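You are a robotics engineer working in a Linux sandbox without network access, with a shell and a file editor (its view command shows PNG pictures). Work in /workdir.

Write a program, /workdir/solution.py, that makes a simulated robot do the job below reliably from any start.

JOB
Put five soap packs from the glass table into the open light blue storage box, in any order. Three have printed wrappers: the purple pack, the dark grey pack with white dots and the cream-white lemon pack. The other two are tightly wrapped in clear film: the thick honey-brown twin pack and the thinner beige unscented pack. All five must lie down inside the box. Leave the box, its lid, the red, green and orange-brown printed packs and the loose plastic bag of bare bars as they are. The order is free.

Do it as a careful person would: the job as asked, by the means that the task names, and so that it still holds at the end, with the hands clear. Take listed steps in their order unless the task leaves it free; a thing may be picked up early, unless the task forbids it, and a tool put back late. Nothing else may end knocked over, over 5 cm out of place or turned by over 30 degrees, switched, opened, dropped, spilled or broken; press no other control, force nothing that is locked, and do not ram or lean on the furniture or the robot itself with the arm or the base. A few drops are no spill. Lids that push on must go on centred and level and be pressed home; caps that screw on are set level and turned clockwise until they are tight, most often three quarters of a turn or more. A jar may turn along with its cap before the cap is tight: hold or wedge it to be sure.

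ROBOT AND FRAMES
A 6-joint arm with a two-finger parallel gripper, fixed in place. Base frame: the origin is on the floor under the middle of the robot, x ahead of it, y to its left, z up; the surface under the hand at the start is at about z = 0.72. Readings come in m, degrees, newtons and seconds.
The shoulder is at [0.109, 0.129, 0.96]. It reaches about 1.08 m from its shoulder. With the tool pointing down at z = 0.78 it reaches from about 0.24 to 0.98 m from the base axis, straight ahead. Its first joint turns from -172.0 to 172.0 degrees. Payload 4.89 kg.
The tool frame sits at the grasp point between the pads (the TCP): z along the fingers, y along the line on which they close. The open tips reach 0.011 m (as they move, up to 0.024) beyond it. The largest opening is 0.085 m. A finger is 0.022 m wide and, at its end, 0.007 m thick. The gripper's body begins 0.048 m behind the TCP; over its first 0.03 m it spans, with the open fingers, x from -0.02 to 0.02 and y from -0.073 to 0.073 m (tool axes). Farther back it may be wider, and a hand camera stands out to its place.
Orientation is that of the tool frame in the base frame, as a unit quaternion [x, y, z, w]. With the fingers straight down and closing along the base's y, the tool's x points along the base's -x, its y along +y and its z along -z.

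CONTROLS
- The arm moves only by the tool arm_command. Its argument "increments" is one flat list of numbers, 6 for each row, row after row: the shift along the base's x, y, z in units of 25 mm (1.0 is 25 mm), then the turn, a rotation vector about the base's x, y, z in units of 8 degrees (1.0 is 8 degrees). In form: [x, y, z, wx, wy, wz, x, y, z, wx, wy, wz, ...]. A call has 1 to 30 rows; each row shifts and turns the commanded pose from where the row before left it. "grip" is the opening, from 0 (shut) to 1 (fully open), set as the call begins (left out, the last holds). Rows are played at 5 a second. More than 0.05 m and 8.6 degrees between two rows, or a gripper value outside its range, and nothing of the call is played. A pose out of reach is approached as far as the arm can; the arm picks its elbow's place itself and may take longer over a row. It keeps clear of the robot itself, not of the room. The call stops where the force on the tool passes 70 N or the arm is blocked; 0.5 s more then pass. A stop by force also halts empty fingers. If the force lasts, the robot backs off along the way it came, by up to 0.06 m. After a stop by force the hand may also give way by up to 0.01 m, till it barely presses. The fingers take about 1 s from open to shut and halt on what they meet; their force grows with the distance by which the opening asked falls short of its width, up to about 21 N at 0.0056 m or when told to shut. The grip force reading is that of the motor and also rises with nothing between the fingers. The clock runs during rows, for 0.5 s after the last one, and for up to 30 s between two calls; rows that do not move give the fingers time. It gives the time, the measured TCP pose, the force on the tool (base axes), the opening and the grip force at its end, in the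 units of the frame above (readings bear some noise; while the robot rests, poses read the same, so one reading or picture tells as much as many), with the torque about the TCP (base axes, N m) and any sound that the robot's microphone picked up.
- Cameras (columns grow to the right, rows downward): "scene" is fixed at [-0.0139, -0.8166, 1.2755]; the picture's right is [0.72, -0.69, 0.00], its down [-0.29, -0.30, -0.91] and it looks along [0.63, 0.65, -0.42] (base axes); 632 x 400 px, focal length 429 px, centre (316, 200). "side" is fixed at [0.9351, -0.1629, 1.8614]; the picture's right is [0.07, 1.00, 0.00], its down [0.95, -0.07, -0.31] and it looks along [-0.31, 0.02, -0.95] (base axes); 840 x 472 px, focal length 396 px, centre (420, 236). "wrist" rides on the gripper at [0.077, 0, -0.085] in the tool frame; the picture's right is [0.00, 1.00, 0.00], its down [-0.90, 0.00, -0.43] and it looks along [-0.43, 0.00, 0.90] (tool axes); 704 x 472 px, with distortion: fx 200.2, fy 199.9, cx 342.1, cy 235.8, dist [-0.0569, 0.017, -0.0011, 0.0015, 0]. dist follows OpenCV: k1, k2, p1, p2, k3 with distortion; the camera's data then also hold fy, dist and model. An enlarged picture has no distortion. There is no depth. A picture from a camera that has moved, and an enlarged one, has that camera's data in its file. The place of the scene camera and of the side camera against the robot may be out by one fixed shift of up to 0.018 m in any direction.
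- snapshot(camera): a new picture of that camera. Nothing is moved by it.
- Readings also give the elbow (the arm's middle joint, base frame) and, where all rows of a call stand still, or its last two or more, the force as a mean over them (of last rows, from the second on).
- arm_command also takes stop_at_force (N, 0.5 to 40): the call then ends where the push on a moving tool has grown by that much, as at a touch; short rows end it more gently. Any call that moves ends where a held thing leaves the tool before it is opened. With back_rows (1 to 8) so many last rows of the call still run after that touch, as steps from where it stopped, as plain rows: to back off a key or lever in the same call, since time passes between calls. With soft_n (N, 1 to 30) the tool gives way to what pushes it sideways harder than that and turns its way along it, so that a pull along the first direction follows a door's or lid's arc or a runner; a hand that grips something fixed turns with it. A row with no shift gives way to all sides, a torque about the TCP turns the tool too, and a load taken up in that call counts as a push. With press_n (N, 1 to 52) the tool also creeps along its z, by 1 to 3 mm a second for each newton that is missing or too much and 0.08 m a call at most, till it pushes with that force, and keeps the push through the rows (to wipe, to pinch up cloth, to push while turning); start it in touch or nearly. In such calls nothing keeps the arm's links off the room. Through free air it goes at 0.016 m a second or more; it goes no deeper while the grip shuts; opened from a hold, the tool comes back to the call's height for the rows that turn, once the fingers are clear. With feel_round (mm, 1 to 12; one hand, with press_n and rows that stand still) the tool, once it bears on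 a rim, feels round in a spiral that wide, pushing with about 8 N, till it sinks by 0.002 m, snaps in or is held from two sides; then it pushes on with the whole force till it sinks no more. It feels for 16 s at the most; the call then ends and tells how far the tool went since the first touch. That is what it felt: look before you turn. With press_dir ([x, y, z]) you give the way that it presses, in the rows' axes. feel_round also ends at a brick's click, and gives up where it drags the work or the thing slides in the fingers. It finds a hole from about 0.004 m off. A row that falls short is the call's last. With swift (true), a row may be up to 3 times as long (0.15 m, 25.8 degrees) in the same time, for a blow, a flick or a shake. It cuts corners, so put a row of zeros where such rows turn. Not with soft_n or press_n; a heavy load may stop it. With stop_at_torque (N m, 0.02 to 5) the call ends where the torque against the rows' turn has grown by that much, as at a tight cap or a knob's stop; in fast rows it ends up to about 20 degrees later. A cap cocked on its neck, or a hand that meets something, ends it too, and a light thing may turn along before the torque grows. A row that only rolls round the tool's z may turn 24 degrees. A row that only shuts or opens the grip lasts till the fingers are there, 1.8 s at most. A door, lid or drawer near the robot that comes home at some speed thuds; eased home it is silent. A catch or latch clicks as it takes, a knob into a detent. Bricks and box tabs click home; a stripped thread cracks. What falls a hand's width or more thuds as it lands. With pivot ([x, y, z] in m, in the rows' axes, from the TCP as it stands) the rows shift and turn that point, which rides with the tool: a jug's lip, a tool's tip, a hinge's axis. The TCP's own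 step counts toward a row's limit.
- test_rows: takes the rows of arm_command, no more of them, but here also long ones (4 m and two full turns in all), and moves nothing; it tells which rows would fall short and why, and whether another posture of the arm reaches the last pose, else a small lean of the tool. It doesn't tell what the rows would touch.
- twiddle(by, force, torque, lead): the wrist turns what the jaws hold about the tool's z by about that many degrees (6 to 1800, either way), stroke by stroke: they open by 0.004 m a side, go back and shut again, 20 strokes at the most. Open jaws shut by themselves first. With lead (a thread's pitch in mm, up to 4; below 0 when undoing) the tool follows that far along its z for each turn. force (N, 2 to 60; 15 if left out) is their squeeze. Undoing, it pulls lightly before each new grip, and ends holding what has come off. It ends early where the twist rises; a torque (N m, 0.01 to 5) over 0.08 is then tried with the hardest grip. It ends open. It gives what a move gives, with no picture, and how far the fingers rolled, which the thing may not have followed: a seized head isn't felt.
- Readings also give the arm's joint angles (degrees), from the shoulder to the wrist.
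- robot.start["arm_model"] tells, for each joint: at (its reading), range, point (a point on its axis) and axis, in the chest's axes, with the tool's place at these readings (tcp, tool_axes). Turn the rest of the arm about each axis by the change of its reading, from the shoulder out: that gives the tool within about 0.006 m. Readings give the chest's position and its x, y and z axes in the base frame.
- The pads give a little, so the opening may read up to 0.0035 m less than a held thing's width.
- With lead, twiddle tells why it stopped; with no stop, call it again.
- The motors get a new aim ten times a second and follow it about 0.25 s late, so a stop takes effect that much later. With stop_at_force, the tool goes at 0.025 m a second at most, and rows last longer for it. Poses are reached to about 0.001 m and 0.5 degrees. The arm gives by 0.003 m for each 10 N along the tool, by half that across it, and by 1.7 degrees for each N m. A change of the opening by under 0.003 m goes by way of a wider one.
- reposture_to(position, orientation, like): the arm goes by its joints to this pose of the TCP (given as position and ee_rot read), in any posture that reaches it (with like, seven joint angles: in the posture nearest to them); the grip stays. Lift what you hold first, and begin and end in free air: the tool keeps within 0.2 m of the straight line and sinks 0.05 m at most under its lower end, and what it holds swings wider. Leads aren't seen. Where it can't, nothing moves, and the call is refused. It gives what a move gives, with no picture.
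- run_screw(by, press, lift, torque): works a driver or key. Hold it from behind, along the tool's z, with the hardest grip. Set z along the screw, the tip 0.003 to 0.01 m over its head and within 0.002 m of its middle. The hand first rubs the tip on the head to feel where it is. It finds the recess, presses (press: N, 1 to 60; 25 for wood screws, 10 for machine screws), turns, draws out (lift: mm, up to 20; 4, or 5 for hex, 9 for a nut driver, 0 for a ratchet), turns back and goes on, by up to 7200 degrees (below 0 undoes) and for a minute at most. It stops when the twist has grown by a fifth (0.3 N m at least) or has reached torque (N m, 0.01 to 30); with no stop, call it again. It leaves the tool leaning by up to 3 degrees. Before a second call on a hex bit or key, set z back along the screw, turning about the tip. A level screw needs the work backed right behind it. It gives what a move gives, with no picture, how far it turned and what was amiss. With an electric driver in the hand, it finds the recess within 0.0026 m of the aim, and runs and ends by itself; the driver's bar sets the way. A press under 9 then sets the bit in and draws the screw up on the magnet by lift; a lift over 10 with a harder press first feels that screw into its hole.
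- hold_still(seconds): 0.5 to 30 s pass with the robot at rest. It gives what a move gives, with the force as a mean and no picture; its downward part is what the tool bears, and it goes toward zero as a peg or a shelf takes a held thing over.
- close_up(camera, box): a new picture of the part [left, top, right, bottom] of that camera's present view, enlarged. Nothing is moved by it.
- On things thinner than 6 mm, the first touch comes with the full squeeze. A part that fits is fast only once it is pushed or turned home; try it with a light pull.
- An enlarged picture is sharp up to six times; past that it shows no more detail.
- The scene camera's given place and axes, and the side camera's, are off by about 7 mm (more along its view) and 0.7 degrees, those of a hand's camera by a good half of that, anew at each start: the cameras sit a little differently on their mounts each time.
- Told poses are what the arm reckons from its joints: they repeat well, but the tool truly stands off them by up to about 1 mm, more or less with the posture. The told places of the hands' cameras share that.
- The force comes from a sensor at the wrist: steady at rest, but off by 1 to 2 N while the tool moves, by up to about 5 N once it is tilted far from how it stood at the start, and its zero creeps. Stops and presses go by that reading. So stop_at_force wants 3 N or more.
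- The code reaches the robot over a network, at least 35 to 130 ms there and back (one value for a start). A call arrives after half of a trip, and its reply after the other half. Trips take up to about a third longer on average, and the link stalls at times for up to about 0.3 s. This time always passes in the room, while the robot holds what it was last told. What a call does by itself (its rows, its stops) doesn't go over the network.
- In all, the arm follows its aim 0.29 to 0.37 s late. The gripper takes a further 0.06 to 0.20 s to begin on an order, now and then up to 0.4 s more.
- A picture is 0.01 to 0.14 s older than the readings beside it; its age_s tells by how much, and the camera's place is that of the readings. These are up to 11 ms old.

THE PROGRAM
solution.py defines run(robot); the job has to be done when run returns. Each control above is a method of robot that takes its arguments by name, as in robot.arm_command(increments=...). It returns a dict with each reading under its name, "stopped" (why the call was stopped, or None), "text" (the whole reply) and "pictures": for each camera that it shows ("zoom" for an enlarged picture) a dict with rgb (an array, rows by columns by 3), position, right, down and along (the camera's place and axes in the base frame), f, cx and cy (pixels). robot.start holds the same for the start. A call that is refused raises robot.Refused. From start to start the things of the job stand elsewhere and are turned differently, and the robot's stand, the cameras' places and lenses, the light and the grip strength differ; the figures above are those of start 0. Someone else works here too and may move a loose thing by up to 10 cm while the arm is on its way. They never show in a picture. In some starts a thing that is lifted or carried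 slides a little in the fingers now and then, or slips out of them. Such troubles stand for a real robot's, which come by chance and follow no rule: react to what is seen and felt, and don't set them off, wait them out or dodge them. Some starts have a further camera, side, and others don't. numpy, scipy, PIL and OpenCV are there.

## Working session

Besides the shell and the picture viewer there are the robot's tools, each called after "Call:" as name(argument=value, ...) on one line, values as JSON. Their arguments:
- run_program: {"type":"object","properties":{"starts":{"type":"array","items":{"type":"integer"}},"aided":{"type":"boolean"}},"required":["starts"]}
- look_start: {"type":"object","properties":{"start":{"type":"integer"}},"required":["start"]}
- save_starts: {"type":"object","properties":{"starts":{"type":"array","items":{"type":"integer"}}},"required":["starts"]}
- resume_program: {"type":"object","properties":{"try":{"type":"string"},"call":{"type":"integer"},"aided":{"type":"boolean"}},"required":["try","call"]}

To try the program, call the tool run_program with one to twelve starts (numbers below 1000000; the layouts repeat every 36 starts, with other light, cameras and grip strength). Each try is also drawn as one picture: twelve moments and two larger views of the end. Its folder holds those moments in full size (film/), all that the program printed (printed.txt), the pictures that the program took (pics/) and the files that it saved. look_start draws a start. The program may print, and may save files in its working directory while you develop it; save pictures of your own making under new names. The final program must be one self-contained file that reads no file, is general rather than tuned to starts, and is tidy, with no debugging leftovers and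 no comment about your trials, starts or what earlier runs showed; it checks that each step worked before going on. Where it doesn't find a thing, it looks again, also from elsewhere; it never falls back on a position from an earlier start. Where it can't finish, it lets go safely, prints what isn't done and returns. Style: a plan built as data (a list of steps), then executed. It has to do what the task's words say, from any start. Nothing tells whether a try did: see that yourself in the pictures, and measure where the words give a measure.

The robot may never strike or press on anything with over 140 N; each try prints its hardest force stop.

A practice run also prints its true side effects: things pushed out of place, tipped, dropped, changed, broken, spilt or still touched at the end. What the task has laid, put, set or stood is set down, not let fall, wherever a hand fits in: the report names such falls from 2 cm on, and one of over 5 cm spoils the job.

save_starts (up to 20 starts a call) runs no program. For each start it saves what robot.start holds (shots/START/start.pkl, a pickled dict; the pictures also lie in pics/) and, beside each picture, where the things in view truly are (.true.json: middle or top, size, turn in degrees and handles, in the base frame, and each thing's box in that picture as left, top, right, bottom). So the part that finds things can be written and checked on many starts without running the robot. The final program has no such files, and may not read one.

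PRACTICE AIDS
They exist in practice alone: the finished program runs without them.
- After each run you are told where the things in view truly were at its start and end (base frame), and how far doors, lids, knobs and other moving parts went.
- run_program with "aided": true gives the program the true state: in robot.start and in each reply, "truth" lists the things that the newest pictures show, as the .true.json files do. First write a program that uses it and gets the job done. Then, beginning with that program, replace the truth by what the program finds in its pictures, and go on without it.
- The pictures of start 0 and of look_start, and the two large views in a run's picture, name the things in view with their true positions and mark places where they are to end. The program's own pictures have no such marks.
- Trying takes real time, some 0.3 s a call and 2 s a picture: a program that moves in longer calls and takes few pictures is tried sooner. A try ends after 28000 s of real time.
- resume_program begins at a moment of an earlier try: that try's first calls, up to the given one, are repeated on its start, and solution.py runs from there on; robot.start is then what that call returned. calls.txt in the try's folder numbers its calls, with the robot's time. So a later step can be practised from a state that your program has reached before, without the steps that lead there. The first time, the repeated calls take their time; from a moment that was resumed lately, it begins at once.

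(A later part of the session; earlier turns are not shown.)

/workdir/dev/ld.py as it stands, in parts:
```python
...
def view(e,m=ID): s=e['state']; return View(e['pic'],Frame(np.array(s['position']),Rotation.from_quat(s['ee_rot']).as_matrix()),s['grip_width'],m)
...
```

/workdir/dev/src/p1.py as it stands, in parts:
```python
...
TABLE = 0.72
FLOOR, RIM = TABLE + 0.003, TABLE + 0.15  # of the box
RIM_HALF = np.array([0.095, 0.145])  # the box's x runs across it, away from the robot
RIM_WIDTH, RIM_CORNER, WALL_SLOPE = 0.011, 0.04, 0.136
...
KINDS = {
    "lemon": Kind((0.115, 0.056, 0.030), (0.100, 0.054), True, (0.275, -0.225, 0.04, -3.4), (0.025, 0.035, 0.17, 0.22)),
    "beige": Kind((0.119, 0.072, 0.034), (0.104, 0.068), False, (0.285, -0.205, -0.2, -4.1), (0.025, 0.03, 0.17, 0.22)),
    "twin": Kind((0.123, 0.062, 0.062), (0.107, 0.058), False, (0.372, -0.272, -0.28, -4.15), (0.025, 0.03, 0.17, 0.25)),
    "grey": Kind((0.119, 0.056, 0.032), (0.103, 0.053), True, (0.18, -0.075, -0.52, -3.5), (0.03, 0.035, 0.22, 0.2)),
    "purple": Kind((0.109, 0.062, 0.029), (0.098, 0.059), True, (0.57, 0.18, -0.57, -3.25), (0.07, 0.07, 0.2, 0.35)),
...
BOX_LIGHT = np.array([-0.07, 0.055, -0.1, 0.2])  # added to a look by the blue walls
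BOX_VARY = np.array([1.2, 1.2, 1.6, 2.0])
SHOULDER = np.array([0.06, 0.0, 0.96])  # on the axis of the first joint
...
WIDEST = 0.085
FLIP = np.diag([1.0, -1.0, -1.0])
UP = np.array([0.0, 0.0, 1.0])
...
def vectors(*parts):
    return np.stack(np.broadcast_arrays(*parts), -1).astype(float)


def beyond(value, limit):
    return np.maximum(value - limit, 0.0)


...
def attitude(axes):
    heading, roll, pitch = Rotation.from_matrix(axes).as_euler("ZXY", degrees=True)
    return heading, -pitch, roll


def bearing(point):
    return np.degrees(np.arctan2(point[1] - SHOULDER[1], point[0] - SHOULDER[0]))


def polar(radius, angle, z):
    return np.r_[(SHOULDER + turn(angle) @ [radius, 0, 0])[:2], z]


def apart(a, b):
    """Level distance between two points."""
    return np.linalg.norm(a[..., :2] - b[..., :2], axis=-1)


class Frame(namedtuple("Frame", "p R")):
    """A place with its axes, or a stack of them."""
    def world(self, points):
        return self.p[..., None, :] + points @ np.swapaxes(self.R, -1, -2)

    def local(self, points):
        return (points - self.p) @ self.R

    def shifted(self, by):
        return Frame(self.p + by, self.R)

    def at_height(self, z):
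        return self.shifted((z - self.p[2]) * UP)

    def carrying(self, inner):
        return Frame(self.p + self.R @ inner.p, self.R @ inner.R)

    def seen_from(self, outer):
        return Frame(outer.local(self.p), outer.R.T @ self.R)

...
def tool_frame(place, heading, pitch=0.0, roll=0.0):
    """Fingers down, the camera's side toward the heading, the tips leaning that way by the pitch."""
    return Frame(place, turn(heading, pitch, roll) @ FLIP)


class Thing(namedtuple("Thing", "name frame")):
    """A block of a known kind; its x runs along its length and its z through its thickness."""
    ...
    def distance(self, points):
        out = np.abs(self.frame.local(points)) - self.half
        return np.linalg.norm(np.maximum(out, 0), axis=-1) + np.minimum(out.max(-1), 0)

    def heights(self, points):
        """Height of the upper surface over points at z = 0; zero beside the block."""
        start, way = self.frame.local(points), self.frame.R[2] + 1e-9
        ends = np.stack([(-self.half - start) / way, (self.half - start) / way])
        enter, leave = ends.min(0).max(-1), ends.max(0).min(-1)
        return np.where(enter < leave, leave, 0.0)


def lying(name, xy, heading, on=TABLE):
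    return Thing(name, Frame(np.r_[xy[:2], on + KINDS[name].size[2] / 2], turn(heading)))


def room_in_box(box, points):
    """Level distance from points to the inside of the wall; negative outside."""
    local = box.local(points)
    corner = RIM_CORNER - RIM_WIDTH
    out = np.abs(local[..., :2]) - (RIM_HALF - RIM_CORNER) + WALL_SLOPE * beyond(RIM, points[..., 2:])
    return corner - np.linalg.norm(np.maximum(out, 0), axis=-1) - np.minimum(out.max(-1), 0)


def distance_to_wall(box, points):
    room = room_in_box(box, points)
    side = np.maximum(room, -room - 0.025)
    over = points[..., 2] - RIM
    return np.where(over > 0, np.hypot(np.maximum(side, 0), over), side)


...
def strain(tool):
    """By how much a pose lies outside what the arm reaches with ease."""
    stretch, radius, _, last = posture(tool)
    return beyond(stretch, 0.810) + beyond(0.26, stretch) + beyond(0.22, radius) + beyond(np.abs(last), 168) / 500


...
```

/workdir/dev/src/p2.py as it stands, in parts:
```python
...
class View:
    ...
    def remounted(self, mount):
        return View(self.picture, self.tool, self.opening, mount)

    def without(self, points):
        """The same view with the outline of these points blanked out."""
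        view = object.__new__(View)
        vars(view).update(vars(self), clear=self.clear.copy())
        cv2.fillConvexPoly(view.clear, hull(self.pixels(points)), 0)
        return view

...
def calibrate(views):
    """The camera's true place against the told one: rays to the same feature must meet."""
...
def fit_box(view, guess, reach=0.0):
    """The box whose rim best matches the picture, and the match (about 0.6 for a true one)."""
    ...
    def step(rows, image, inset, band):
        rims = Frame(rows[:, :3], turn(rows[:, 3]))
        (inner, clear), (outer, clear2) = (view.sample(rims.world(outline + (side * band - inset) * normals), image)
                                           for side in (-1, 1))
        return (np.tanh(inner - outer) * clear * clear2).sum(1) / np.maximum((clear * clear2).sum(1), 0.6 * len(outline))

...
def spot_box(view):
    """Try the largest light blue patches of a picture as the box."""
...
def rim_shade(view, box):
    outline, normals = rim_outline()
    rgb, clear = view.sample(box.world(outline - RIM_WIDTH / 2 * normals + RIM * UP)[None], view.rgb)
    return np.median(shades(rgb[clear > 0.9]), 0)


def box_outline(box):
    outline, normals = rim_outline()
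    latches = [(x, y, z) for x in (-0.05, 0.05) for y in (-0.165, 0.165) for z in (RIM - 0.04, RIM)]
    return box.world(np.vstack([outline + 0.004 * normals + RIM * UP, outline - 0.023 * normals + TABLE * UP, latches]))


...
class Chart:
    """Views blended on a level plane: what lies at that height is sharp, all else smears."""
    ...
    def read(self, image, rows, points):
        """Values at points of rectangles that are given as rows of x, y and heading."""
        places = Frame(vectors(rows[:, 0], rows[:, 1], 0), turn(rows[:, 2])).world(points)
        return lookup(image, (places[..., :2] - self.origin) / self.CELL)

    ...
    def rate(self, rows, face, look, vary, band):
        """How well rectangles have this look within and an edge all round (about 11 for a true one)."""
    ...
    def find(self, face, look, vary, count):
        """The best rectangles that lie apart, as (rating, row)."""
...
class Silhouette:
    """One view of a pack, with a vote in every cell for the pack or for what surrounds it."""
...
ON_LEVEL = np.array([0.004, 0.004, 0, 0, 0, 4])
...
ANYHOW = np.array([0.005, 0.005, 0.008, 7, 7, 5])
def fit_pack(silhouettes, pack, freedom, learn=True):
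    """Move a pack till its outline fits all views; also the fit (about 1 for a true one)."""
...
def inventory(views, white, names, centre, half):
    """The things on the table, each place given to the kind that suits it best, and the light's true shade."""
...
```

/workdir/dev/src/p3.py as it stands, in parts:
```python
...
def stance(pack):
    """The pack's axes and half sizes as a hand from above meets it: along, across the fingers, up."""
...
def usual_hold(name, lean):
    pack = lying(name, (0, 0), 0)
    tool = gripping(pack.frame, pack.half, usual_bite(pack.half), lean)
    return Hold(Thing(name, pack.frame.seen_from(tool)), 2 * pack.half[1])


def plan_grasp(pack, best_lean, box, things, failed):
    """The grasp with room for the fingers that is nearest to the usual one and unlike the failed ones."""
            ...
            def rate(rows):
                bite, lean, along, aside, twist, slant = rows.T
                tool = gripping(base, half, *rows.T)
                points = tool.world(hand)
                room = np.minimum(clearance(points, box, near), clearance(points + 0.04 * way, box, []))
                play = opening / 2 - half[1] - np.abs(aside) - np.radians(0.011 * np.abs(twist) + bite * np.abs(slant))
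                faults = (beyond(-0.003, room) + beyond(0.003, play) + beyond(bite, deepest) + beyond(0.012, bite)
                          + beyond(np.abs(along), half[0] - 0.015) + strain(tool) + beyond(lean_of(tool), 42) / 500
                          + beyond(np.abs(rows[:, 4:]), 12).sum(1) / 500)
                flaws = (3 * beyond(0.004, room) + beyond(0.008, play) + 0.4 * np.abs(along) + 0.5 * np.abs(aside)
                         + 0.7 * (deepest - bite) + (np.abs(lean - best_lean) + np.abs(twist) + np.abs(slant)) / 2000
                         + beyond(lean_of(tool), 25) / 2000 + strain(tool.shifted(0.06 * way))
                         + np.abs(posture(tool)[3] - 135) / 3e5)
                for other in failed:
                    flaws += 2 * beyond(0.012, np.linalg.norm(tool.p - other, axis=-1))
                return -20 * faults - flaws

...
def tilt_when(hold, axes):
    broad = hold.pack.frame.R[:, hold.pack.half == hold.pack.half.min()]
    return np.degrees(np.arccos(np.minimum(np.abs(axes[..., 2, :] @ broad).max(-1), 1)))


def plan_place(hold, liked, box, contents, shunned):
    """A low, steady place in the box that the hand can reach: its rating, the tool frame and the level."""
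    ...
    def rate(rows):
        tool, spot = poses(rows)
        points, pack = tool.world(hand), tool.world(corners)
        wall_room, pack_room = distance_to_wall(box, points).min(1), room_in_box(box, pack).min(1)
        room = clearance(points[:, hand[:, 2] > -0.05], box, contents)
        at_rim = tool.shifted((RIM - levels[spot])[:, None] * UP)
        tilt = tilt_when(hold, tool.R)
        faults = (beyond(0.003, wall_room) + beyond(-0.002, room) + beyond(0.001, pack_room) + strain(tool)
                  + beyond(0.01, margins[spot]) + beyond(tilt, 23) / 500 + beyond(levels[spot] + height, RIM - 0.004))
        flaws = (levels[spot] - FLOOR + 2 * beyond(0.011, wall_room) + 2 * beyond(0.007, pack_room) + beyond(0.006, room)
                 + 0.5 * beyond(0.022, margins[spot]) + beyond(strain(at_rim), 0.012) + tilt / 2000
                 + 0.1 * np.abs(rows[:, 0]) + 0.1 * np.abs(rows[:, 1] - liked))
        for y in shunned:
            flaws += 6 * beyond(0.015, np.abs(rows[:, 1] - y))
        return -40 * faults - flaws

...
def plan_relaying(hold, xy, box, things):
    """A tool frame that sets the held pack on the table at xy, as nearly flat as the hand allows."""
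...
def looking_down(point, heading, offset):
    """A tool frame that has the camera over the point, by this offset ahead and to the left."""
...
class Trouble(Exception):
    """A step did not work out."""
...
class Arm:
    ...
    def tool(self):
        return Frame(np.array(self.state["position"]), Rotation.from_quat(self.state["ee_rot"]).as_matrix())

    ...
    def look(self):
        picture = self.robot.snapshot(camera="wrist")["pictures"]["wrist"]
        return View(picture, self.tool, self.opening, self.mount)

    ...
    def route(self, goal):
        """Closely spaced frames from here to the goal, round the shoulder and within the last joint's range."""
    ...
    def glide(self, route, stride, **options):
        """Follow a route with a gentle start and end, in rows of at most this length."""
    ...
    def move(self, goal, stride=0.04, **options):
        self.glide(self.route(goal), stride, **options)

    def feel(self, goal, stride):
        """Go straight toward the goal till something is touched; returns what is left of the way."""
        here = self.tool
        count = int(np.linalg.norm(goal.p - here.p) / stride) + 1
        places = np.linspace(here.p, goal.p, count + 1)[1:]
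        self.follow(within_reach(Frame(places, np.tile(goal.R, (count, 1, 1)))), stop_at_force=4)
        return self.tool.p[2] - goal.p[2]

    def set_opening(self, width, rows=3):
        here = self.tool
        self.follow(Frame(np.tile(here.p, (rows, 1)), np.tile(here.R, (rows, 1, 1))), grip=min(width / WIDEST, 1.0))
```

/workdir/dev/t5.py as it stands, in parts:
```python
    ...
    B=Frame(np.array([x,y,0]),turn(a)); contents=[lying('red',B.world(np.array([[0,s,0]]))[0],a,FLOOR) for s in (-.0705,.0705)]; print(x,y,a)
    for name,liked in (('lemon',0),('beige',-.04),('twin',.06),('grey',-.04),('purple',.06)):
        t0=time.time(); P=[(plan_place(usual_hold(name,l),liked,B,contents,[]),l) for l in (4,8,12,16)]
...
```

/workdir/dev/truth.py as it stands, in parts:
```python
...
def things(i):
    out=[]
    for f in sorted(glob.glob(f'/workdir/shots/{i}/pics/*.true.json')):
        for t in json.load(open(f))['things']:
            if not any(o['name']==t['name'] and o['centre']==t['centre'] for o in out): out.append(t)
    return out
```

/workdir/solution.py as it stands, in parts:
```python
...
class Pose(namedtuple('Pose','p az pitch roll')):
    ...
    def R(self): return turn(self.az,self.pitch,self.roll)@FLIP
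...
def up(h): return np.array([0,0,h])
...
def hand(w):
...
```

```bash
cd /workdir/dev/src; python - <<'E'
s=open('p3.py').read()
s=s.replace('''+ 0.5 * beyond(0.022, margins[spot]) + beyond(strain(at_rim), 0.012) + tilt / 2000
                 + 0.1 * np.abs(rows[:, 0]) + 0.1 * np.abs(rows[:, 1] - liked))''','''+ 0.5 * beyond(0.022, margins[spot]) + beyond(strain(at_rim), 0.014) + 0.4 * hanging
                 + 0.1 * np.abs(rows[:, 0]) + 0.4 * np.abs(rows[:, 1] - liked))''')
s=s.replace('''        tilt = tilt_when(hold, tool.R)
        faults''','''        tilt, hanging = tilt_when(hold, tool.R), np.sort(pack[..., 2])[:, 3] - levels[spot]
        faults''')
s=s.replace("beyond(-0.002, room)","beyond(-0.003, room)")
open('p3.py','w').write(s)
E
cat > p4.py <<'E'


# ---------------------------------------------------------------- the job

# A pack's number is the place along the box, from its middle, where it should best lie.
PLAN = [
    ("find_box",),
    ("survey",),
    ("inspect_box",),
    ("stow", "lemon", 0.0),
    ("stow", "beige", -0.03),
    ("stow", "twin", 0.06),
    ("stow", "grey", -0.03),
    ("stow", "purple", 0.058),
    ("review",),
    ("withdraw",),
]
WANTED = {step[1]: step[2] for step in PLAN if step[0] == "stow"}
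ATTEMPTS = 14
SAFE = RIM + 0.06  # a height of the TCP at which the empty hand clears everything

# Survey poses: radius, bearing from that of the box, height, heading from the bearing, pitch.
SURVEY = [(0.48, -5, 1.08, 30, 30), (0.60, -42, 1.08, 90, 25), (0.68, -5, 1.10, 180, 25), (0.58, 28, 1.08, 260, 25)]
WIDER_SURVEY = [(0.76, 24, 1.06, 60, 25), (0.45, 15, 1.04, 120, 15), (0.45, -45, 1.04, 120, 15),
                (0.72, -55, 1.06, 60, 25), (0.78, -25, 1.06, 45, 28)]
FROM_BOTH_SIDES = [(-0.01, -0.07), (-0.01, 0.07)]
FROM_BOTH_ENDS = [(0.06, 0.0), (-0.09, 0.0)]


class Job:
    def __init__(self, robot):
        self.arm = Arm(robot)
        self.views = []  # taken while the camera's mounting is not yet known
        self.box = self.white = None
        self.things = []
        self.homes = []  # places on the table where a pack has lain
        self.stowed = set()

    # What is known

    def known(self, name):
        return next((thing for thing in self.things if thing.name == name), None)

    def others(self, name):
        return [thing for thing in self.things if thing.name != name]

    def remember(self, pack):
        self.things = self.others(pack.name) + [pack]

    def inside(self, thing):
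        return room_in_box(self.box, thing.frame.p) > -RIM_WIDTH

    def contents(self, but=None):
        return [thing for thing in self.others(but) if self.inside(thing)]

    def lies_in_box(self, pack):
        return self.inside(pack) and pack.tilt < 20 and pack.top < RIM + 0.004

    def appearance(self, name, boxed):
        kind = KINDS[name]
        return self.white + kind.look + BOX_LIGHT * boxed, kind.vary * BOX_VARY ** boxed

    # Looking

    def look_from(self, tool):
        self.arm.move(tool, 0.048, grip=1.0)
        return self.arm.look()

    def look_round(self, poses):
        return [self.look_from(tool_frame(polar(radius, angle, z), angle + heading, pitch))
                for radius, offset, z, heading, pitch in poses for angle in [bearing(self.box.p) + offset]]

    def look_down(self, point, heading, offsets):
        return [self.look_from(looking_down(point, heading, offset)) for offset in offsets]

    def look_into_box(self):
        return self.look_from(tool_frame(self.box.world(np.array([[-0.07, 0, 1.0]]))[0], attitude(self.box.R)[0], 25))

    def find_box(self):
        self.arm.move(self.arm.tool.at_height(max(self.arm.tool.p[2], SAFE)), grip=1.0)
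        self.views = [self.arm.look()]
        for angle in (0, -40, 30, -75):
            self.views.append(self.look_from(tool_frame(polar(0.5, angle, 1.15), angle + 25, 40)))
            self.box, match = spot_box(self.views[-1])
            if match > 0.3:
                self.views.append(self.look_into_box())
                self.box, match = fit_box(self.views[-1], self.box, 0.09)
                if match > 0.45:
                    self.white = np.r_[rim_shade(self.views[-1], self.box), 0]
                    return
        self.box = None
        raise Trouble("the box was not found")

    def survey(self):
        """Calibrate the camera on views all over the table and find the things in them."""
        over_box = len(self.views) - 1
        self.views += self.look_round(SURVEY)
        self.arm.mount = calibrate(self.views)
        views = [view.remounted(self.arm.mount) for view in self.views]
        self.box, _ = fit_box(views[over_box], self.box)
        self.take_stock(views)
        self.homes = [thing.frame.p for thing in self.things if thing.name in WANTED]

    def take_stock(self, views):
        kept = [thing for thing in self.things if self.inside(thing) and (thing.name in self.stowed or thing.name not in WANTED)]
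        outline = box_outline(self.box)
        found, self.white = inventory([view.without(outline) for view in views], self.white,
                                      [name for name in KINDS if name not in self.stowed],
                                      polar(0.55, bearing(self.box.p) / 2 - 12, 0), (0.46, 0.72))
        self.things = kept + [thing for thing in found if apart(thing.frame.p, SHOULDER) < 1.1]

    def inspect_box(self):
        """Find the packs that are in the box already."""
        views = self.look_down(self.box.p, attitude(self.box.R)[0], FROM_BOTH_SIDES)
        self.follow_box(views[0])
        offers = []
        for name in KINDS.keys() - WANTED.keys():
            chart = Chart(views, self.box.p + (FLOOR + KINDS[name].size[2]) * UP, 0.15)
            offers += [(value, lying(name, row, row[2], FLOOR))
                       for value, row in chart.find(KINDS[name].face, *self.appearance(name, True), 4) if value > 2]
        for _, thing in sorted(offers, key=lambda offer: -offer[0]):
            if self.inside(thing) and all(other.distance(thing.frame.p) > 0.02 for other in self.things):
                self.things.append(fit_pack([Silhouette(view, thing.frame.p) for view in views], thing, ON_LEVEL)[0])

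    def follow_box(self, view):
        """Check that the box is where it was, and move it with its contents if not."""
        box, match = fit_box(view, self.box)
        if match < 0.5:
            box, match = fit_box(view, self.box, 0.12)
        if match < 0.45:
            raise Trouble("the box is not where it was")
        if apart(box.world(RIM_HALF * [(1, 1), (-1, -1)] @ np.eye(2, 3)), self.box.world(RIM_HALF * [(1, 1), (-1, -1)] @ np.eye(2, 3))).max() > 0.005:
            self.things = [Thing(thing.name, box.carrying(thing.frame.seen_from(self.box))) if self.inside(thing) else thing
                           for thing in self.things]
            self.box = box

    def recognise(self, views, guess):
        """The pack near the guess in these views and its rating, or None."""
        name, boxed = guess.name, self.inside(guess)
        if not boxed:
            views = [view.without(box_outline(self.box)) for view in views]
        chart = Chart(views, guess.frame.at_height(guess.top).p, 0.2)
        offers = []
        for value, row in chart.find(KINDS[name].face, *self.appearance(name, boxed), 3):
            pack = lying(name, row, row[2], guess.top - KINDS[name].size[2])
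            rivals = [chart.rate(row[None], KINDS[name].face, *self.appearance(other.name, boxed), 0.004)[0]
                      for other in self.others(name) if apart(other.frame.p, row) < 0.04]
            if value > max(rivals + [3]) and self.inside(pack) == boxed:
                offers.append((value - 20 * apart(row, guess.frame.p), pack))
        if not offers:
            return None
        pack = max(offers, key=lambda offer: offer[0])[1]
        outlines = [Silhouette(view, pack.frame.p) for view in views]
        flat, _ = fit_pack(outlines, pack, ON_LEVEL)
        free, free_fit = fit_pack(outlines, flat, ANYHOW)
        flat, flat_fit = fit_pack(outlines, flat, ON_LEVEL / 2, learn=False)
        note("recognise", name, [round(o[0], 1) for o in offers], flat_fit, free_fit, free.tilt, free.frame.p - flat.frame.p)
        return free if free_fit > flat_fit + 0.06 else flat

    def examine(self, guess):
        heading = attitude(self.box.R if self.inside(guess) else stance(guess)[0].R)[0]
        views = self.look_down(guess.frame.p, heading, FROM_BOTH_SIDES)
        return self.recognise(views, guess)

    def locate(self, name):
        """Measure a pack from close by; where it is not found, look for it again from elsewhere."""
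        searches = [SURVEY, WIDER_SURVEY + SURVEY]
        for _ in range(8):
            guess = self.known(name)
            if guess is None:
                if not searches:
                    break
                self.take_stock(self.look_round(searches.pop(0)))
                continue
            pack = self.examine(guess)
            self.things = self.others(name) + ([pack] if pack else [])
            if pack and apart(pack.frame.p, guess.frame.p) < 0.04:
                return pack
        return None

    # Handling

    def pick(self, pack, grasp):
        arm = self.arm
        above = grasp.tool.shifted(0.055 * grasp.way)
        arm.move(above.at_height(max(SAFE, above.p[2])), grip=grasp.opening / WIDEST)
        arm.move(above, 0.03)
        seen, fit = fit_pack([Silhouette(arm.look(), pack.frame.p)], pack, ON_LEVEL)
        shift = (seen.frame.p - pack.frame.p) * (1, 1, 0)
        note("low", pack.name, fit, shift)
        if fit < 0.7 or np.linalg.norm(shift) > 0.01:
            raise Trouble("it is no longer where it was measured")
        goal = grasp.tool.shifted(shift / 2)
        arm.move(goal.shifted(0.035 * grasp.way), 0.02)
        if arm.feel(goal, 0.004) > 0.005 and arm.feel(goal, 0.002) > 0.005:
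            self.failed.append(grasp.tool.p)
            raise Trouble("the fingers met something on the way down")
        arm.set_opening(0, rows=1)
        if abs(arm.opening - grasp.hold.width) > 0.006:
            self.failed.append(grasp.tool.p)
            arm.set_opening(grasp.opening)
            raise Trouble("the fingers did not close on it")
        arm.hold = grasp.hold

    def carry(self, place):
        """Lift the held pack and bring it over the place, high enough for the rim only near the box."""
        arm = self.arm
        sag = max(tool.p[2] - tool.world(arm.hold.pack.corners)[:, 2].min() for tool in (arm.tool, place))
        low = max([thing.top for thing in self.others(arm.hold.pack.name) if not self.inside(thing)] + [TABLE + 0.06]) + 0.03
        high = RIM + 0.028

        def raised(tool):
            outside = -room_in_box(self.box, tool.p * (1, 1, 0) + RIM * UP)
            z = np.maximum(high - beyond(outside, 0.15), low) + sag
            return Frame(vectors(tool.p[..., 0], tool.p[..., 1], z), tool.R)

        arm.move(raised(arm.tool), 0.03)
        arm.glide(raised(arm.route(place)), 0.035)

    def lower(self, place):
        """Lower the held pack till it bears on something; False if that is well above the place."""
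        arm = self.arm
        if arm.tool.p[2] > place.p[2] + 0.035:
            arm.move(place.at_height(arm.tool.p[2]), 0.01)
            arm.feel(place.shifted(0.025 * UP), 0.005)
        for _ in range(3):
            left = arm.feel(place.shifted(-0.035 * UP), 0.0025) - 0.035
            note("lower", left, arm.state["stopped"])
            if left < 0.02:
                return True
        return False

    def let_go(self, gap):
        arm = self.arm
        pack, arm.hold = Thing(arm.hold.pack.name, arm.tool.carrying(arm.hold.pack.frame)), None
        arm.set_opening(arm.opening + gap)
        return pack

    def put_in_box(self, liked):
        arm, name = self.arm, self.arm.hold.pack.name
        value, place, level = plan_place(arm.hold, liked, self.box, self.contents(name), self.shunned)
        if value < -0.25:
            return self.put_on_table()
        self.carry(place)
        self.follow_box(arm.look().without(arm.tool.world(arm.hold.pack.corners * (1.2, 1.2, 1))))
        value, place, level = plan_place(arm.hold, liked, self.box, self.contents(name), self.shunned)
        note("place", value, self.box.local(place.p), attitude(place.R @ FLIP), level)
        if not self.lower(place):
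            self.shunned.append(self.box.local(place.carrying(arm.hold.pack.frame).p)[1])
            raise Trouble("it met something on its way into the box")
        pack = self.let_go(0.006)
        self.remember(lying(name, pack.frame.p, attitude(self.box.R)[0], level))

    def put_on_table(self):
        arm, name = self.arm, self.arm.hold.pack.name
        others, middle = self.others(name), np.mean(self.homes, 0)
        spots = np.concatenate([np.linspace(home, middle, 5) for home in self.homes])
        room = np.min([thing.distance(spots) for thing in others] + [distance_to_wall(self.box, spots)], 0)
        spot = spots[np.argmax(np.minimum(room, 0.13) - 0.05 * apart(spots, middle))]
        place = plan_relaying(arm.hold, spot, self.box, others)
        self.carry(place)
        self.lower(place)
        pack = self.let_go(0.02)
        self.remember(lying(name, pack.frame.p, attitude(stance(pack)[0].R)[0]))
        arm.move(arm.tool.shifted(-0.05 * arm.tool.R[:, 2]), 0.01)

    def rise(self):
        if self.arm.tool.p[2] < SAFE:
            self.arm.move(self.arm.tool.at_height(SAFE), 0.02)

    def note_slip(self):
        """Expect a pack that has slipped to lie under the hand."""
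        arm = self.arm
        pack, arm.hold = Thing(arm.hold.pack.name, arm.tool.carrying(arm.hold.pack.frame)), None
        under = [thing.heights(pack.frame.p * (1, 1, 0)) for thing in self.contents(pack.name)]
        self.remember(lying(pack.name, pack.frame.p, attitude(stance(pack)[0].R)[0], max(under + [TABLE])))

    def free_hand(self):
        """Lay down whatever is held and take the hand up."""
        try:
            if self.arm.hold:
                self.put_on_table()
        except Slipped:
            self.note_slip()
        self.rise()

    def transfer(self, pack, liked):
        name = pack.name
        best_lean = max((4, 8, 12, 16), key=lambda lean: plan_place(
            usual_hold(name, lean), liked, self.box, self.contents(name), self.shunned)[0] - abs(lean - 10) / 1e4)
        grasp = plan_grasp(pack, best_lean, self.box, self.others(name), self.failed)
        if grasp is None:
            raise Trouble("there is no room for the fingers")
        note("grasp", best_lean, attitude(grasp.tool.R @ FLIP), grasp.opening, grasp.hold.pack.frame.p)
        self.pick(pack, grasp)
        self.put_in_box(liked)

    def stow(self, name, liked):
        """Work on a pack till it is seen to lie in the box."""
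        self.stowed.discard(name)
        self.failed, self.shunned = [], []
        for attempt in range(ATTEMPTS + 1):
            try:
                pack = self.locate(name)
                if pack and self.lies_in_box(pack):
                    self.stowed.add(name)
                    return
                if pack is None or attempt == ATTEMPTS:
                    break
                self.transfer(pack, liked)
            except Trouble as trouble:
                print(f"{name} pack: {trouble}")
                if isinstance(trouble, Slipped):
                    self.note_slip()
            self.free_hand()
        raise Trouble(f"the {name} pack " + ("could not be laid in the box" if self.known(name) else "was not found"))

    def review(self):
        """Look again at the packs on top, which later work may have upset."""
        for name in list(WANTED)[:-1]:
            pack = self.known(name)
            if name in self.stowed and all(other.heights(pack.frame.p * (1, 1, 0)) < pack.top for other in self.contents(name)):
                self.stow(name, WANTED[name])

    def withdraw(self):
        self.free_hand()
        self.arm.move(tool_frame(polar(0.6, bearing(self.arm.tool.p), 1.08), bearing(self.arm.tool.p) + 45, 20), grip=1.0)


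def run(robot):
    job = Job(robot)
    for action, *arguments in PLAN:
        try:
            getattr(job, action)(*arguments)
        except Trouble as trouble:
            print(f"Step {action} failed: {trouble}.")
            if job.box is None:
                break
    missing = [name for name in WANTED if name not in job.stowed]
    print(f"Not done, not lying in the box: {', '.join(missing)}." if missing else "All five packs lie in the box.")
E
cat > harness.py <<'E'


# ======== development harness
import pickle, traceback, builtins, time
TRACE, LOG = [], []
def note(*a):
    with np.printoptions(precision=4, suppress=True):
        TRACE.append(' '.join(('%.4f' % x) if isinstance(x, (float, np.floating)) else str(np.array(x)) if isinstance(x, tuple) else str(x) for x in a))
def print(*a):
    note('PRINT', *a); builtins.print(*a)
class Spy:
    def __init__(s, robot): s.r = robot; s.start = robot.start; s.Refused = robot.Refused; s.state = robot.start; s.n = 0
    def arm_command(s, **k):
        s.state = r = s.r.arm_command(**k); s.n += 1
        note('   [%d] t=%.1f rows %d' % (s.n, r['time'], len(k['increments']) // 6), r['position'], 'F', r['ft_force'], 'w', r['grip_width'], 'j6', r['joint angles'][6], r['stopped'] or '')
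        return r
    def snapshot(s, **k):
        r = s.r.snapshot(**k); s.n += 1
        tag = [f.name for f in traceback.extract_stack() if f.name in ('find_box', 'survey', 'inspect_box', 'examine', 'locate', 'pick', 'put_in_box', 'gather')]
        LOG.append(dict(tag=tag[-1] if tag else '', call=s.n, state={k: v for k, v in s.state.items() if k not in ('pictures', 'text', 'truth')}, pic=r['pictures']['wrist'], truth=r.get('truth'),
                        known=[(t.name, tuple(t.frame)) for t in JOB[0].things], box=None if JOB[0].box is None else tuple(JOB[0].box), white=JOB[0].white, mount=tuple(JOB[0].arm.mount)))
        note('   [%d] picture' % s.n, len(LOG) - 1, LOG[-1]['tag'])
        return r
JOB = []
_init, _run = Job.__init__, run
def _keep(self, robot): _init(self, robot); JOB[:] = [self]
Job.__init__ = _keep
def run(robot):
    try:
        _run(Spy(robot))
    finally:
        for t in JOB[0].things: note('END', t.name, t.frame.p, t.tilt)
        pickle.dump(LOG, open('log.pkl', 'wb')); open('trace.txt', 'w').write('\n'.join(TRACE))
E
cd ..; cat > mk.sh <<'E'
cd /workdir/dev/src; cat p1.py p2.py p3.py p4.py harness.py $1 > /workdir/solution.py
E
sh mk.sh; sed -i "s/('beige',-.04)/('beige',-.03)/; s/('grey',-.04)/('grey',-.03)/" t5.py; python t5.py | cut -c1-150 | grep -A5 -E "^(0.865|1.003|0.953 -0.28)"; python t3.py | head -12
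```

```text
0.865 -0.553 -20.0
    lemon v -0.025 lean 12 at [ 0.3 -2.6] level 0.723 att [-20.   10.1 -17.7] wall 7.3 pack 6.8 things -2.0 stretch 0.810 rim 0.823 j6 157  0.2s
    beige v -0.010 lean 12 at [  2.2 -29.9] level 0.758 att [-20.   12.1 -19.7] wall 10.8 pack 7.1 things 9.2 stretch 0.810 rim 0.821 j6 155  0.2s
     twin v -0.002 lean 12 at [-0.1 56.1] level 0.758 att [-20.   12.    1.6] wall 11.0 pack 7.2 things 6.1 stretch 0.807 rim 0.824 j6 160  0.2s
     grey v -0.000 lean 16 at [  0.1 -30. ] level 0.792 att [-20.   16.5  -0.1] wall 11.0 pack 13.8 things 7.3 stretch 0.810 rim 0.820 j6 155  0.2s
   purple v -0.000 lean 12 at [ 0.1 59.8] level 0.820 att [-20.  12.  -0.] wall 11.0 pack 22.6 things 9.9 stretch 0.809 rim 0.817 j6 160  0.2s
--
0.953 -0.28 25.0
    lemon v -0.011 lean 8 at [-0.2 -0. ] level 0.723 att [25.   9.2 -0.2] wall 9.4 pack 6.7 things -0.5 stretch 0.796 rim 0.813 j6 128  0.2s
    beige v -0.001 lean 12 at [  2.2 -30.1] level 0.758 att [25.  12.  -0.9] wall 11.1 pack 7.0 things 9.3 stretch 0.810 rim 0.824 j6 126  0.2s
     twin v -0.002 lean 4 at [ 0.  56.6] level 0.758 att [25.   4.   1.7] wall 11.0 pack 7.2 things 7.6 stretch 0.785 rim 0.805 j6 131  0.2s
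     grey v -0.000 lean 16 at [  0.2 -30. ] level 0.792 att [25. 16.  0.] wall 11.6 pack 13.7 things 6.9 stretch 0.801 rim 0.812 j6 126  0.2s
   purple v -0.000 lean 4 at [ 0. 60.] level 0.820 att [25.  4.  0.] wall 11.1 pack 22.7 things 11.2 stretch 0.782 rim 0.792 j6 131  0.2s
--
1.003 -0.28 25.0
    lemon v -0.019 lean 8 at [-0.2 -2.4] level 0.723 att [ 25.    9.3 -13.3] wall 9.3 pack 6.7 things -1.8 stretch 0.810 rim 0.823 j6 130  0.2s
    beige v -0.010 lean 12 at [  2. -30.] level 0.758 att [ 25.   11.9 -19.2] wall 11.0 pack 7.3 things 9.4 stretch 0.810 rim 0.820 j6 128  0.2s
     twin v -0.002 lean 12 at [-0.  55.8] level 0.758 att [25.  12.   1.3] wall 11.0 pack 7.3 things 6.0 stretch 0.804 rim 0.822 j6 131  0.2s
     grey v -0.007 lean 16 at [  0.5 -29.9] level 0.792 att [ 25.   16.9 -13.1] wall 11.2 pack 13.4 things 5.0 stretch 0.810 rim 0.819 j6 127  0.2s
   purple v -0.000 lean 12 at [-0.  59.9] level 0.820 att [25.  12.   0.1] wall 11.0 pack 22.7 things 9.5 stretch 0.802 rim 0.811 j6 131  0.2s
1.003 -0.23 25.0
    lemon v -0.016 lean 12 at [ 0.3 -1. ] level 0.723 att [25.   9.3 -8.4] wall 9.7 pack 6.9 things -0.9 stretch 0.808 rim 0.824 j6 132  0.2s
    beige v -0.007 lean 12 at [  1.4 -30.1] level 0.758 att [ 25.   11.9 -13.1] wall 11.1 pack 7.9 things 10.7 stretch 0.810 rim 0.822 j6 131  0.2s
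     twin v -0.002 lean 8 at [-0.1 55.4] level 0.758 att [25.   8.   0.7] wall 11.0 pack 7.2 things 6.3 stretch 0.804 rim 0.823 j6 134  0.2s
     grey v -0.003 lean 16 at [ -0.5 -29.8] level 0.792 att [25.  16.8 -6.9] wall 11.0 pack 13.6 things 6.1 stretch 0.810 rim 0.820 j6 130  0.2s
   purple v -0.000 lean 8 at [ 0. 60.] level 0.820 att [25.  8.  0.] wall 11.0 pack 22.7 things 9.9 stretch 0.804 rim 0.813 j6 135  0.2s
1.003 -0.18 25.0
    lemon v -0.014 lean 8 at [-0.1 -0.1] level 0.723 att [25.   9.2 -4.2] wall 9.5 pack 6.7 things -1.3 stretch 0.807 rim 0.823 j6 135  0.2s
    beige v -0.004 lean 12 at [  1.6 -29.7] level 0.758 att [25. 12. -8.] wall 11.0 pack 7.6 things 11.6 stretch 0.810 rim 0.823 j6 134  0.2s
     twin v -0.002 lean 8 at [-0.  55.5] level 0.758 att [25.   8.   0.8] wall 11.0 pack 7.3 things 6.2 stretch 0.795 rim 0.814 j6 137  0.2s
     grey v -0.001 lean 16 at [ -1. -30.] level 0.792 att [25.  16.1 -2.4] wall 11.1 pack 12.9 things 6.4 stretch 0.810 rim 0.820 j6 133  0.2s
   purple v -0.000 lean 8 at [ 0. 60.] level 0.820 att [25.  8.  0.] wall 11.0 pack 22.7 things 10.0 stretch 0.795 rim 0.804 j6 138  0.2s
37 11 [  0.9  -0.4   5.  -11.4] ['mint 6', 'red 7', 'red 9', 'orange 6'] lemon 13/3 beige 12/3 twin 12/-1 grey 11/3 purple 14/-3 red 13/9 green 13/6 mint 14/-5 orange 13/3 bag 6/6 7.3s
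38 11 [ -0.   -0.9 -11.3  -9.5] ['purple 8', 'red 8'] lemon 12/-2 beige 12/3 twin 14/-1 grey 11/2 purple 13/-2 red 13/8 green 13/6 mint 14/-3 orange 13/3 bag 7/7 7.4s
39 11 [ -2.    2.4  -1.4 -20. ] ['red 8', 'purple 7'] lemon 11/1 beige 11/5 twin 11/-3 grey 8/3 purple 13/0 red 13/8 green 13/7 mint 14/-4 orange 13/3 bag 7/5 7.6s
42 11 [ 0.9  0.3  1.7 -3.8] ['red 9'] lemon 12/3 beige 12/3 twin 12/-1 grey 11/2 purple 13/-2 red 13/7 green 13/6 mint 14/-8 orange 13/3 bag 8/6 7.5s
43 11 [ 1.3 -0.3 -3.5 -0.2] ['red 8'] lemon 12/2 beige 12/1 twin 13/2 grey 11/0 purple 13/-3 red 13/9 green 13/7 mint 14/-7 orange 13/4 bag 6/7 7.4s
44 11 [ 1.4 -1.2 23.6 -2.2] ['red 8', 'red 6'] lemon 14/-0 beige 12/1 twin 12/-2 grey 12/3 purple 14/2 red 13/8 green 13/6 mint 14/-4 orange 13/2 bag 7/6 7.2s
45 11 [-3.4  5.   3.2  2.4] ['red 7'] lemon 13/3 beige 12/6 twin 13/-5 grey 13/4 purple 13/-3 red 13/8 green 13/5 mint 14/-7 orange 13/4 bag 7/6 7.0s
47 11 [  0.1  -1.3   3.9 -10.7] ['red 6'] lemon 12/0 beige 11/4 twin 11/2 grey 10/3 purple 14/-1 red 13/8 green 13/6 mint 14/-2 orange 13/2 bag 7/5 7.8s
48 11 [  3.1  -1.2   4.2 -10.5] ['purple 9', 'red 8'] lemon 11/2 beige 12/6 twin 13/-6 grey 12/2 purple 13/-3 red 13/8 green 14/6 mint 14/-6 orange 13/3 bag 6/7 7.5s
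49 11 [-0.1 -0.4 -6.7 -5.4] ['red 7'] lemon 13/2 beige 12/3 twin 13/1 grey 10/4 purple 13/-2 red 13/9 green 14/7 mint 14/-3 orange 13/4 bag 5/7 7.2s
51 11 [ 1.  -1.2 -2.8 -3.8] ['red 8', 'red 7'] lemon 12/2 beige 12/2 twin 12/-4 grey 12/6 purple 14/-2 red 13/8 green 14/7 mint 14/-2 orange 13/3 bag 6/5 7.8s
52 11 [  0.7  -1.4   0.6 -15.9] ['red 8', 'purple 7', 'red 7'] lemon 13/2 beige 12/5 twin 11/-2 grey 12/2 purple 13/-1 red 13/8 green 13/6 mint 14/-2 orange 13/2 bag 7/5 7.6s
```

Call:
run_program(starts=[0,37])

```text
start 0: the program ran to its end; ended at 322 s after 162 calls; force stops 0; side effects: none; picture: runs/007_start0/film.png
truly, at the start (base frame, m): twin soap pack middle [0.579, -0.454, 0.751], turned 91.0 degrees; storage box middle [0.903, -0.18, 0.795], turned -65.0 degrees; soap pack middle [0.644, 0.168, 0.735], turned 111.0 degrees; soap pack middle [0.346, -0.076, 0.736], turned 68.0 degrees; soap pack middle [0.553, -0.28, 0.737], turned -21.0 degrees; soap pack middle [0.409, -0.456, 0.734], turned -169.0 degrees; blue box left latch middle [0.837, -0.039, 0.831], turned to 168.0 degrees (shut 0.0, open 168.0); soap pack middle [0.648, -0.138, 0.737], turned -66.0 degrees; soap pack middle [0.729, -0.084, 0.742], turned -77.0 degrees; soap pack middle [0.676, -0.255, 0.735], turned -86.0 degrees; soap pack middle [0.745, -0.225, 0.737], turned -89.0 degrees; soap pack middle [0.873, -0.115, 0.74], turned 25.0 degrees
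truly, at the end (base frame, m): twin soap pack middle [0.879, -0.126, 0.789], turned 24.0 degrees; storage box middle [0.903, -0.18, 0.795], turned -65.0 degrees; soap pack middle [0.904, -0.179, 0.738], turned 25.0 degrees; soap pack middle [0.922, -0.221, 0.808], turned -155.0 degrees; soap pack middle [0.915, -0.207, 0.773], turned 25.0 degrees; soap pack middle [0.878, -0.128, 0.834], turned -155.0 degrees; blue box left latch middle [0.837, -0.039, 0.831], turned to 168.0 degrees (shut 0.0, open 168.0); soap pack middle [0.648, -0.138, 0.737], turned -66.0 degrees; soap pack middle [0.729, -0.084, 0.742], turned -77.0 degrees; soap pack middle [0.676, -0.255, 0.735], turned -86.0 degrees; soap pack middle [0.745, -0.225, 0.737], turned -89.0 degrees; soap pack middle [0.871, -0.11, 0.74], turned 24.0 degrees; soap pack middle [0.755, -0.355, 0.74], turned -100.0 degrees; blue box right latch middle [0.969, -0.321, 0.831], turned to 168.0 degrees (shut 0.0, open 168.0)
truly, parts that move: blue box left latch turns from 0 (shut) to 168 (open) degrees: 168 at the start, 168 to 168 on the way, 168 at the end; blue box right latch turns from 0 (shut) to 168 (open) degrees: 168 at the start, 168 to 168 on the way, 168 at the end; lid carry handle turns from 0 (shut) to 90 (open) degrees: -0 at the start, -0 to -0 on the way, -0 at the end
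grey pack: it met something on its way into the box
All five packs lie in the box.

start 37: the program ran to its end; ended at 432 s after 236 calls; force stops 0; side effects: none; picture: runs/007_start37/film.png
truly, at the start (base frame, m): twin soap pack middle [0.63, -0.51, 0.751], turned 94.0 degrees; storage box middle [1.003, -0.23, 0.795], turned -65.0 degrees; soap pack middle [0.845, 0.15, 0.735], turned 25.0 degrees; soap pack middle [0.404, -0.083, 0.736], turned -133.0 degrees; soap pack middle [0.683, -0.268, 0.737], turned 91.0 degrees; soap pack middle [0.442, -0.493, 0.734], turned -171.0 degrees
truly, at the end (base frame, m): twin soap pack middle [0.972, -0.172, 0.789], turned 25.0 degrees; storage box middle [1.003, -0.23, 0.795], turned -65.0 degrees; soap pack middle [1.003, -0.23, 0.738], turned 25.0 degrees; soap pack middle [1.014, -0.257, 0.806], turned -155.0 degrees; soap pack middle [1.014, -0.257, 0.773], turned 25.0 degrees; soap pack middle [0.978, -0.176, 0.834], turned -155.0 degrees; soap pack middle [0.748, -0.188, 0.737], turned -66.0 degrees; soap pack middle [0.829, -0.134, 0.742], turned -77.0 degrees; blue box left latch middle [0.937, -0.089, 0.831], turned to 168.0 degrees (shut 0.0, open 168.0); soap pack middle [0.776, -0.305, 0.735], turned -86.0 degrees; soap pack middle [0.845, -0.275, 0.737], turned -89.0 degrees
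truly, parts that move: blue box left latch turns from 0 (shut) to 168 (open) degrees: 168 at the start, 168 to 168 on the way, 168 at the end; blue box right latch turns from 0 (shut) to 168 (open) degrees: 168 at the start, 168 to 168 on the way, 168 at the end; lid carry handle turns from 0 (shut) to 90 (open) degrees: -0 at the start, -0 to -0 on the way, -0 at the end
twin pack: it slipped out of the fingers
twin pack: it is no longer where it was measured
grey pack: it slipped out of the fingers
purple pack: it slipped out of the fingers
purple pack: it slipped out of the fingers
purple pack: it slipped out of the fingers
All five packs lie in the box.
```

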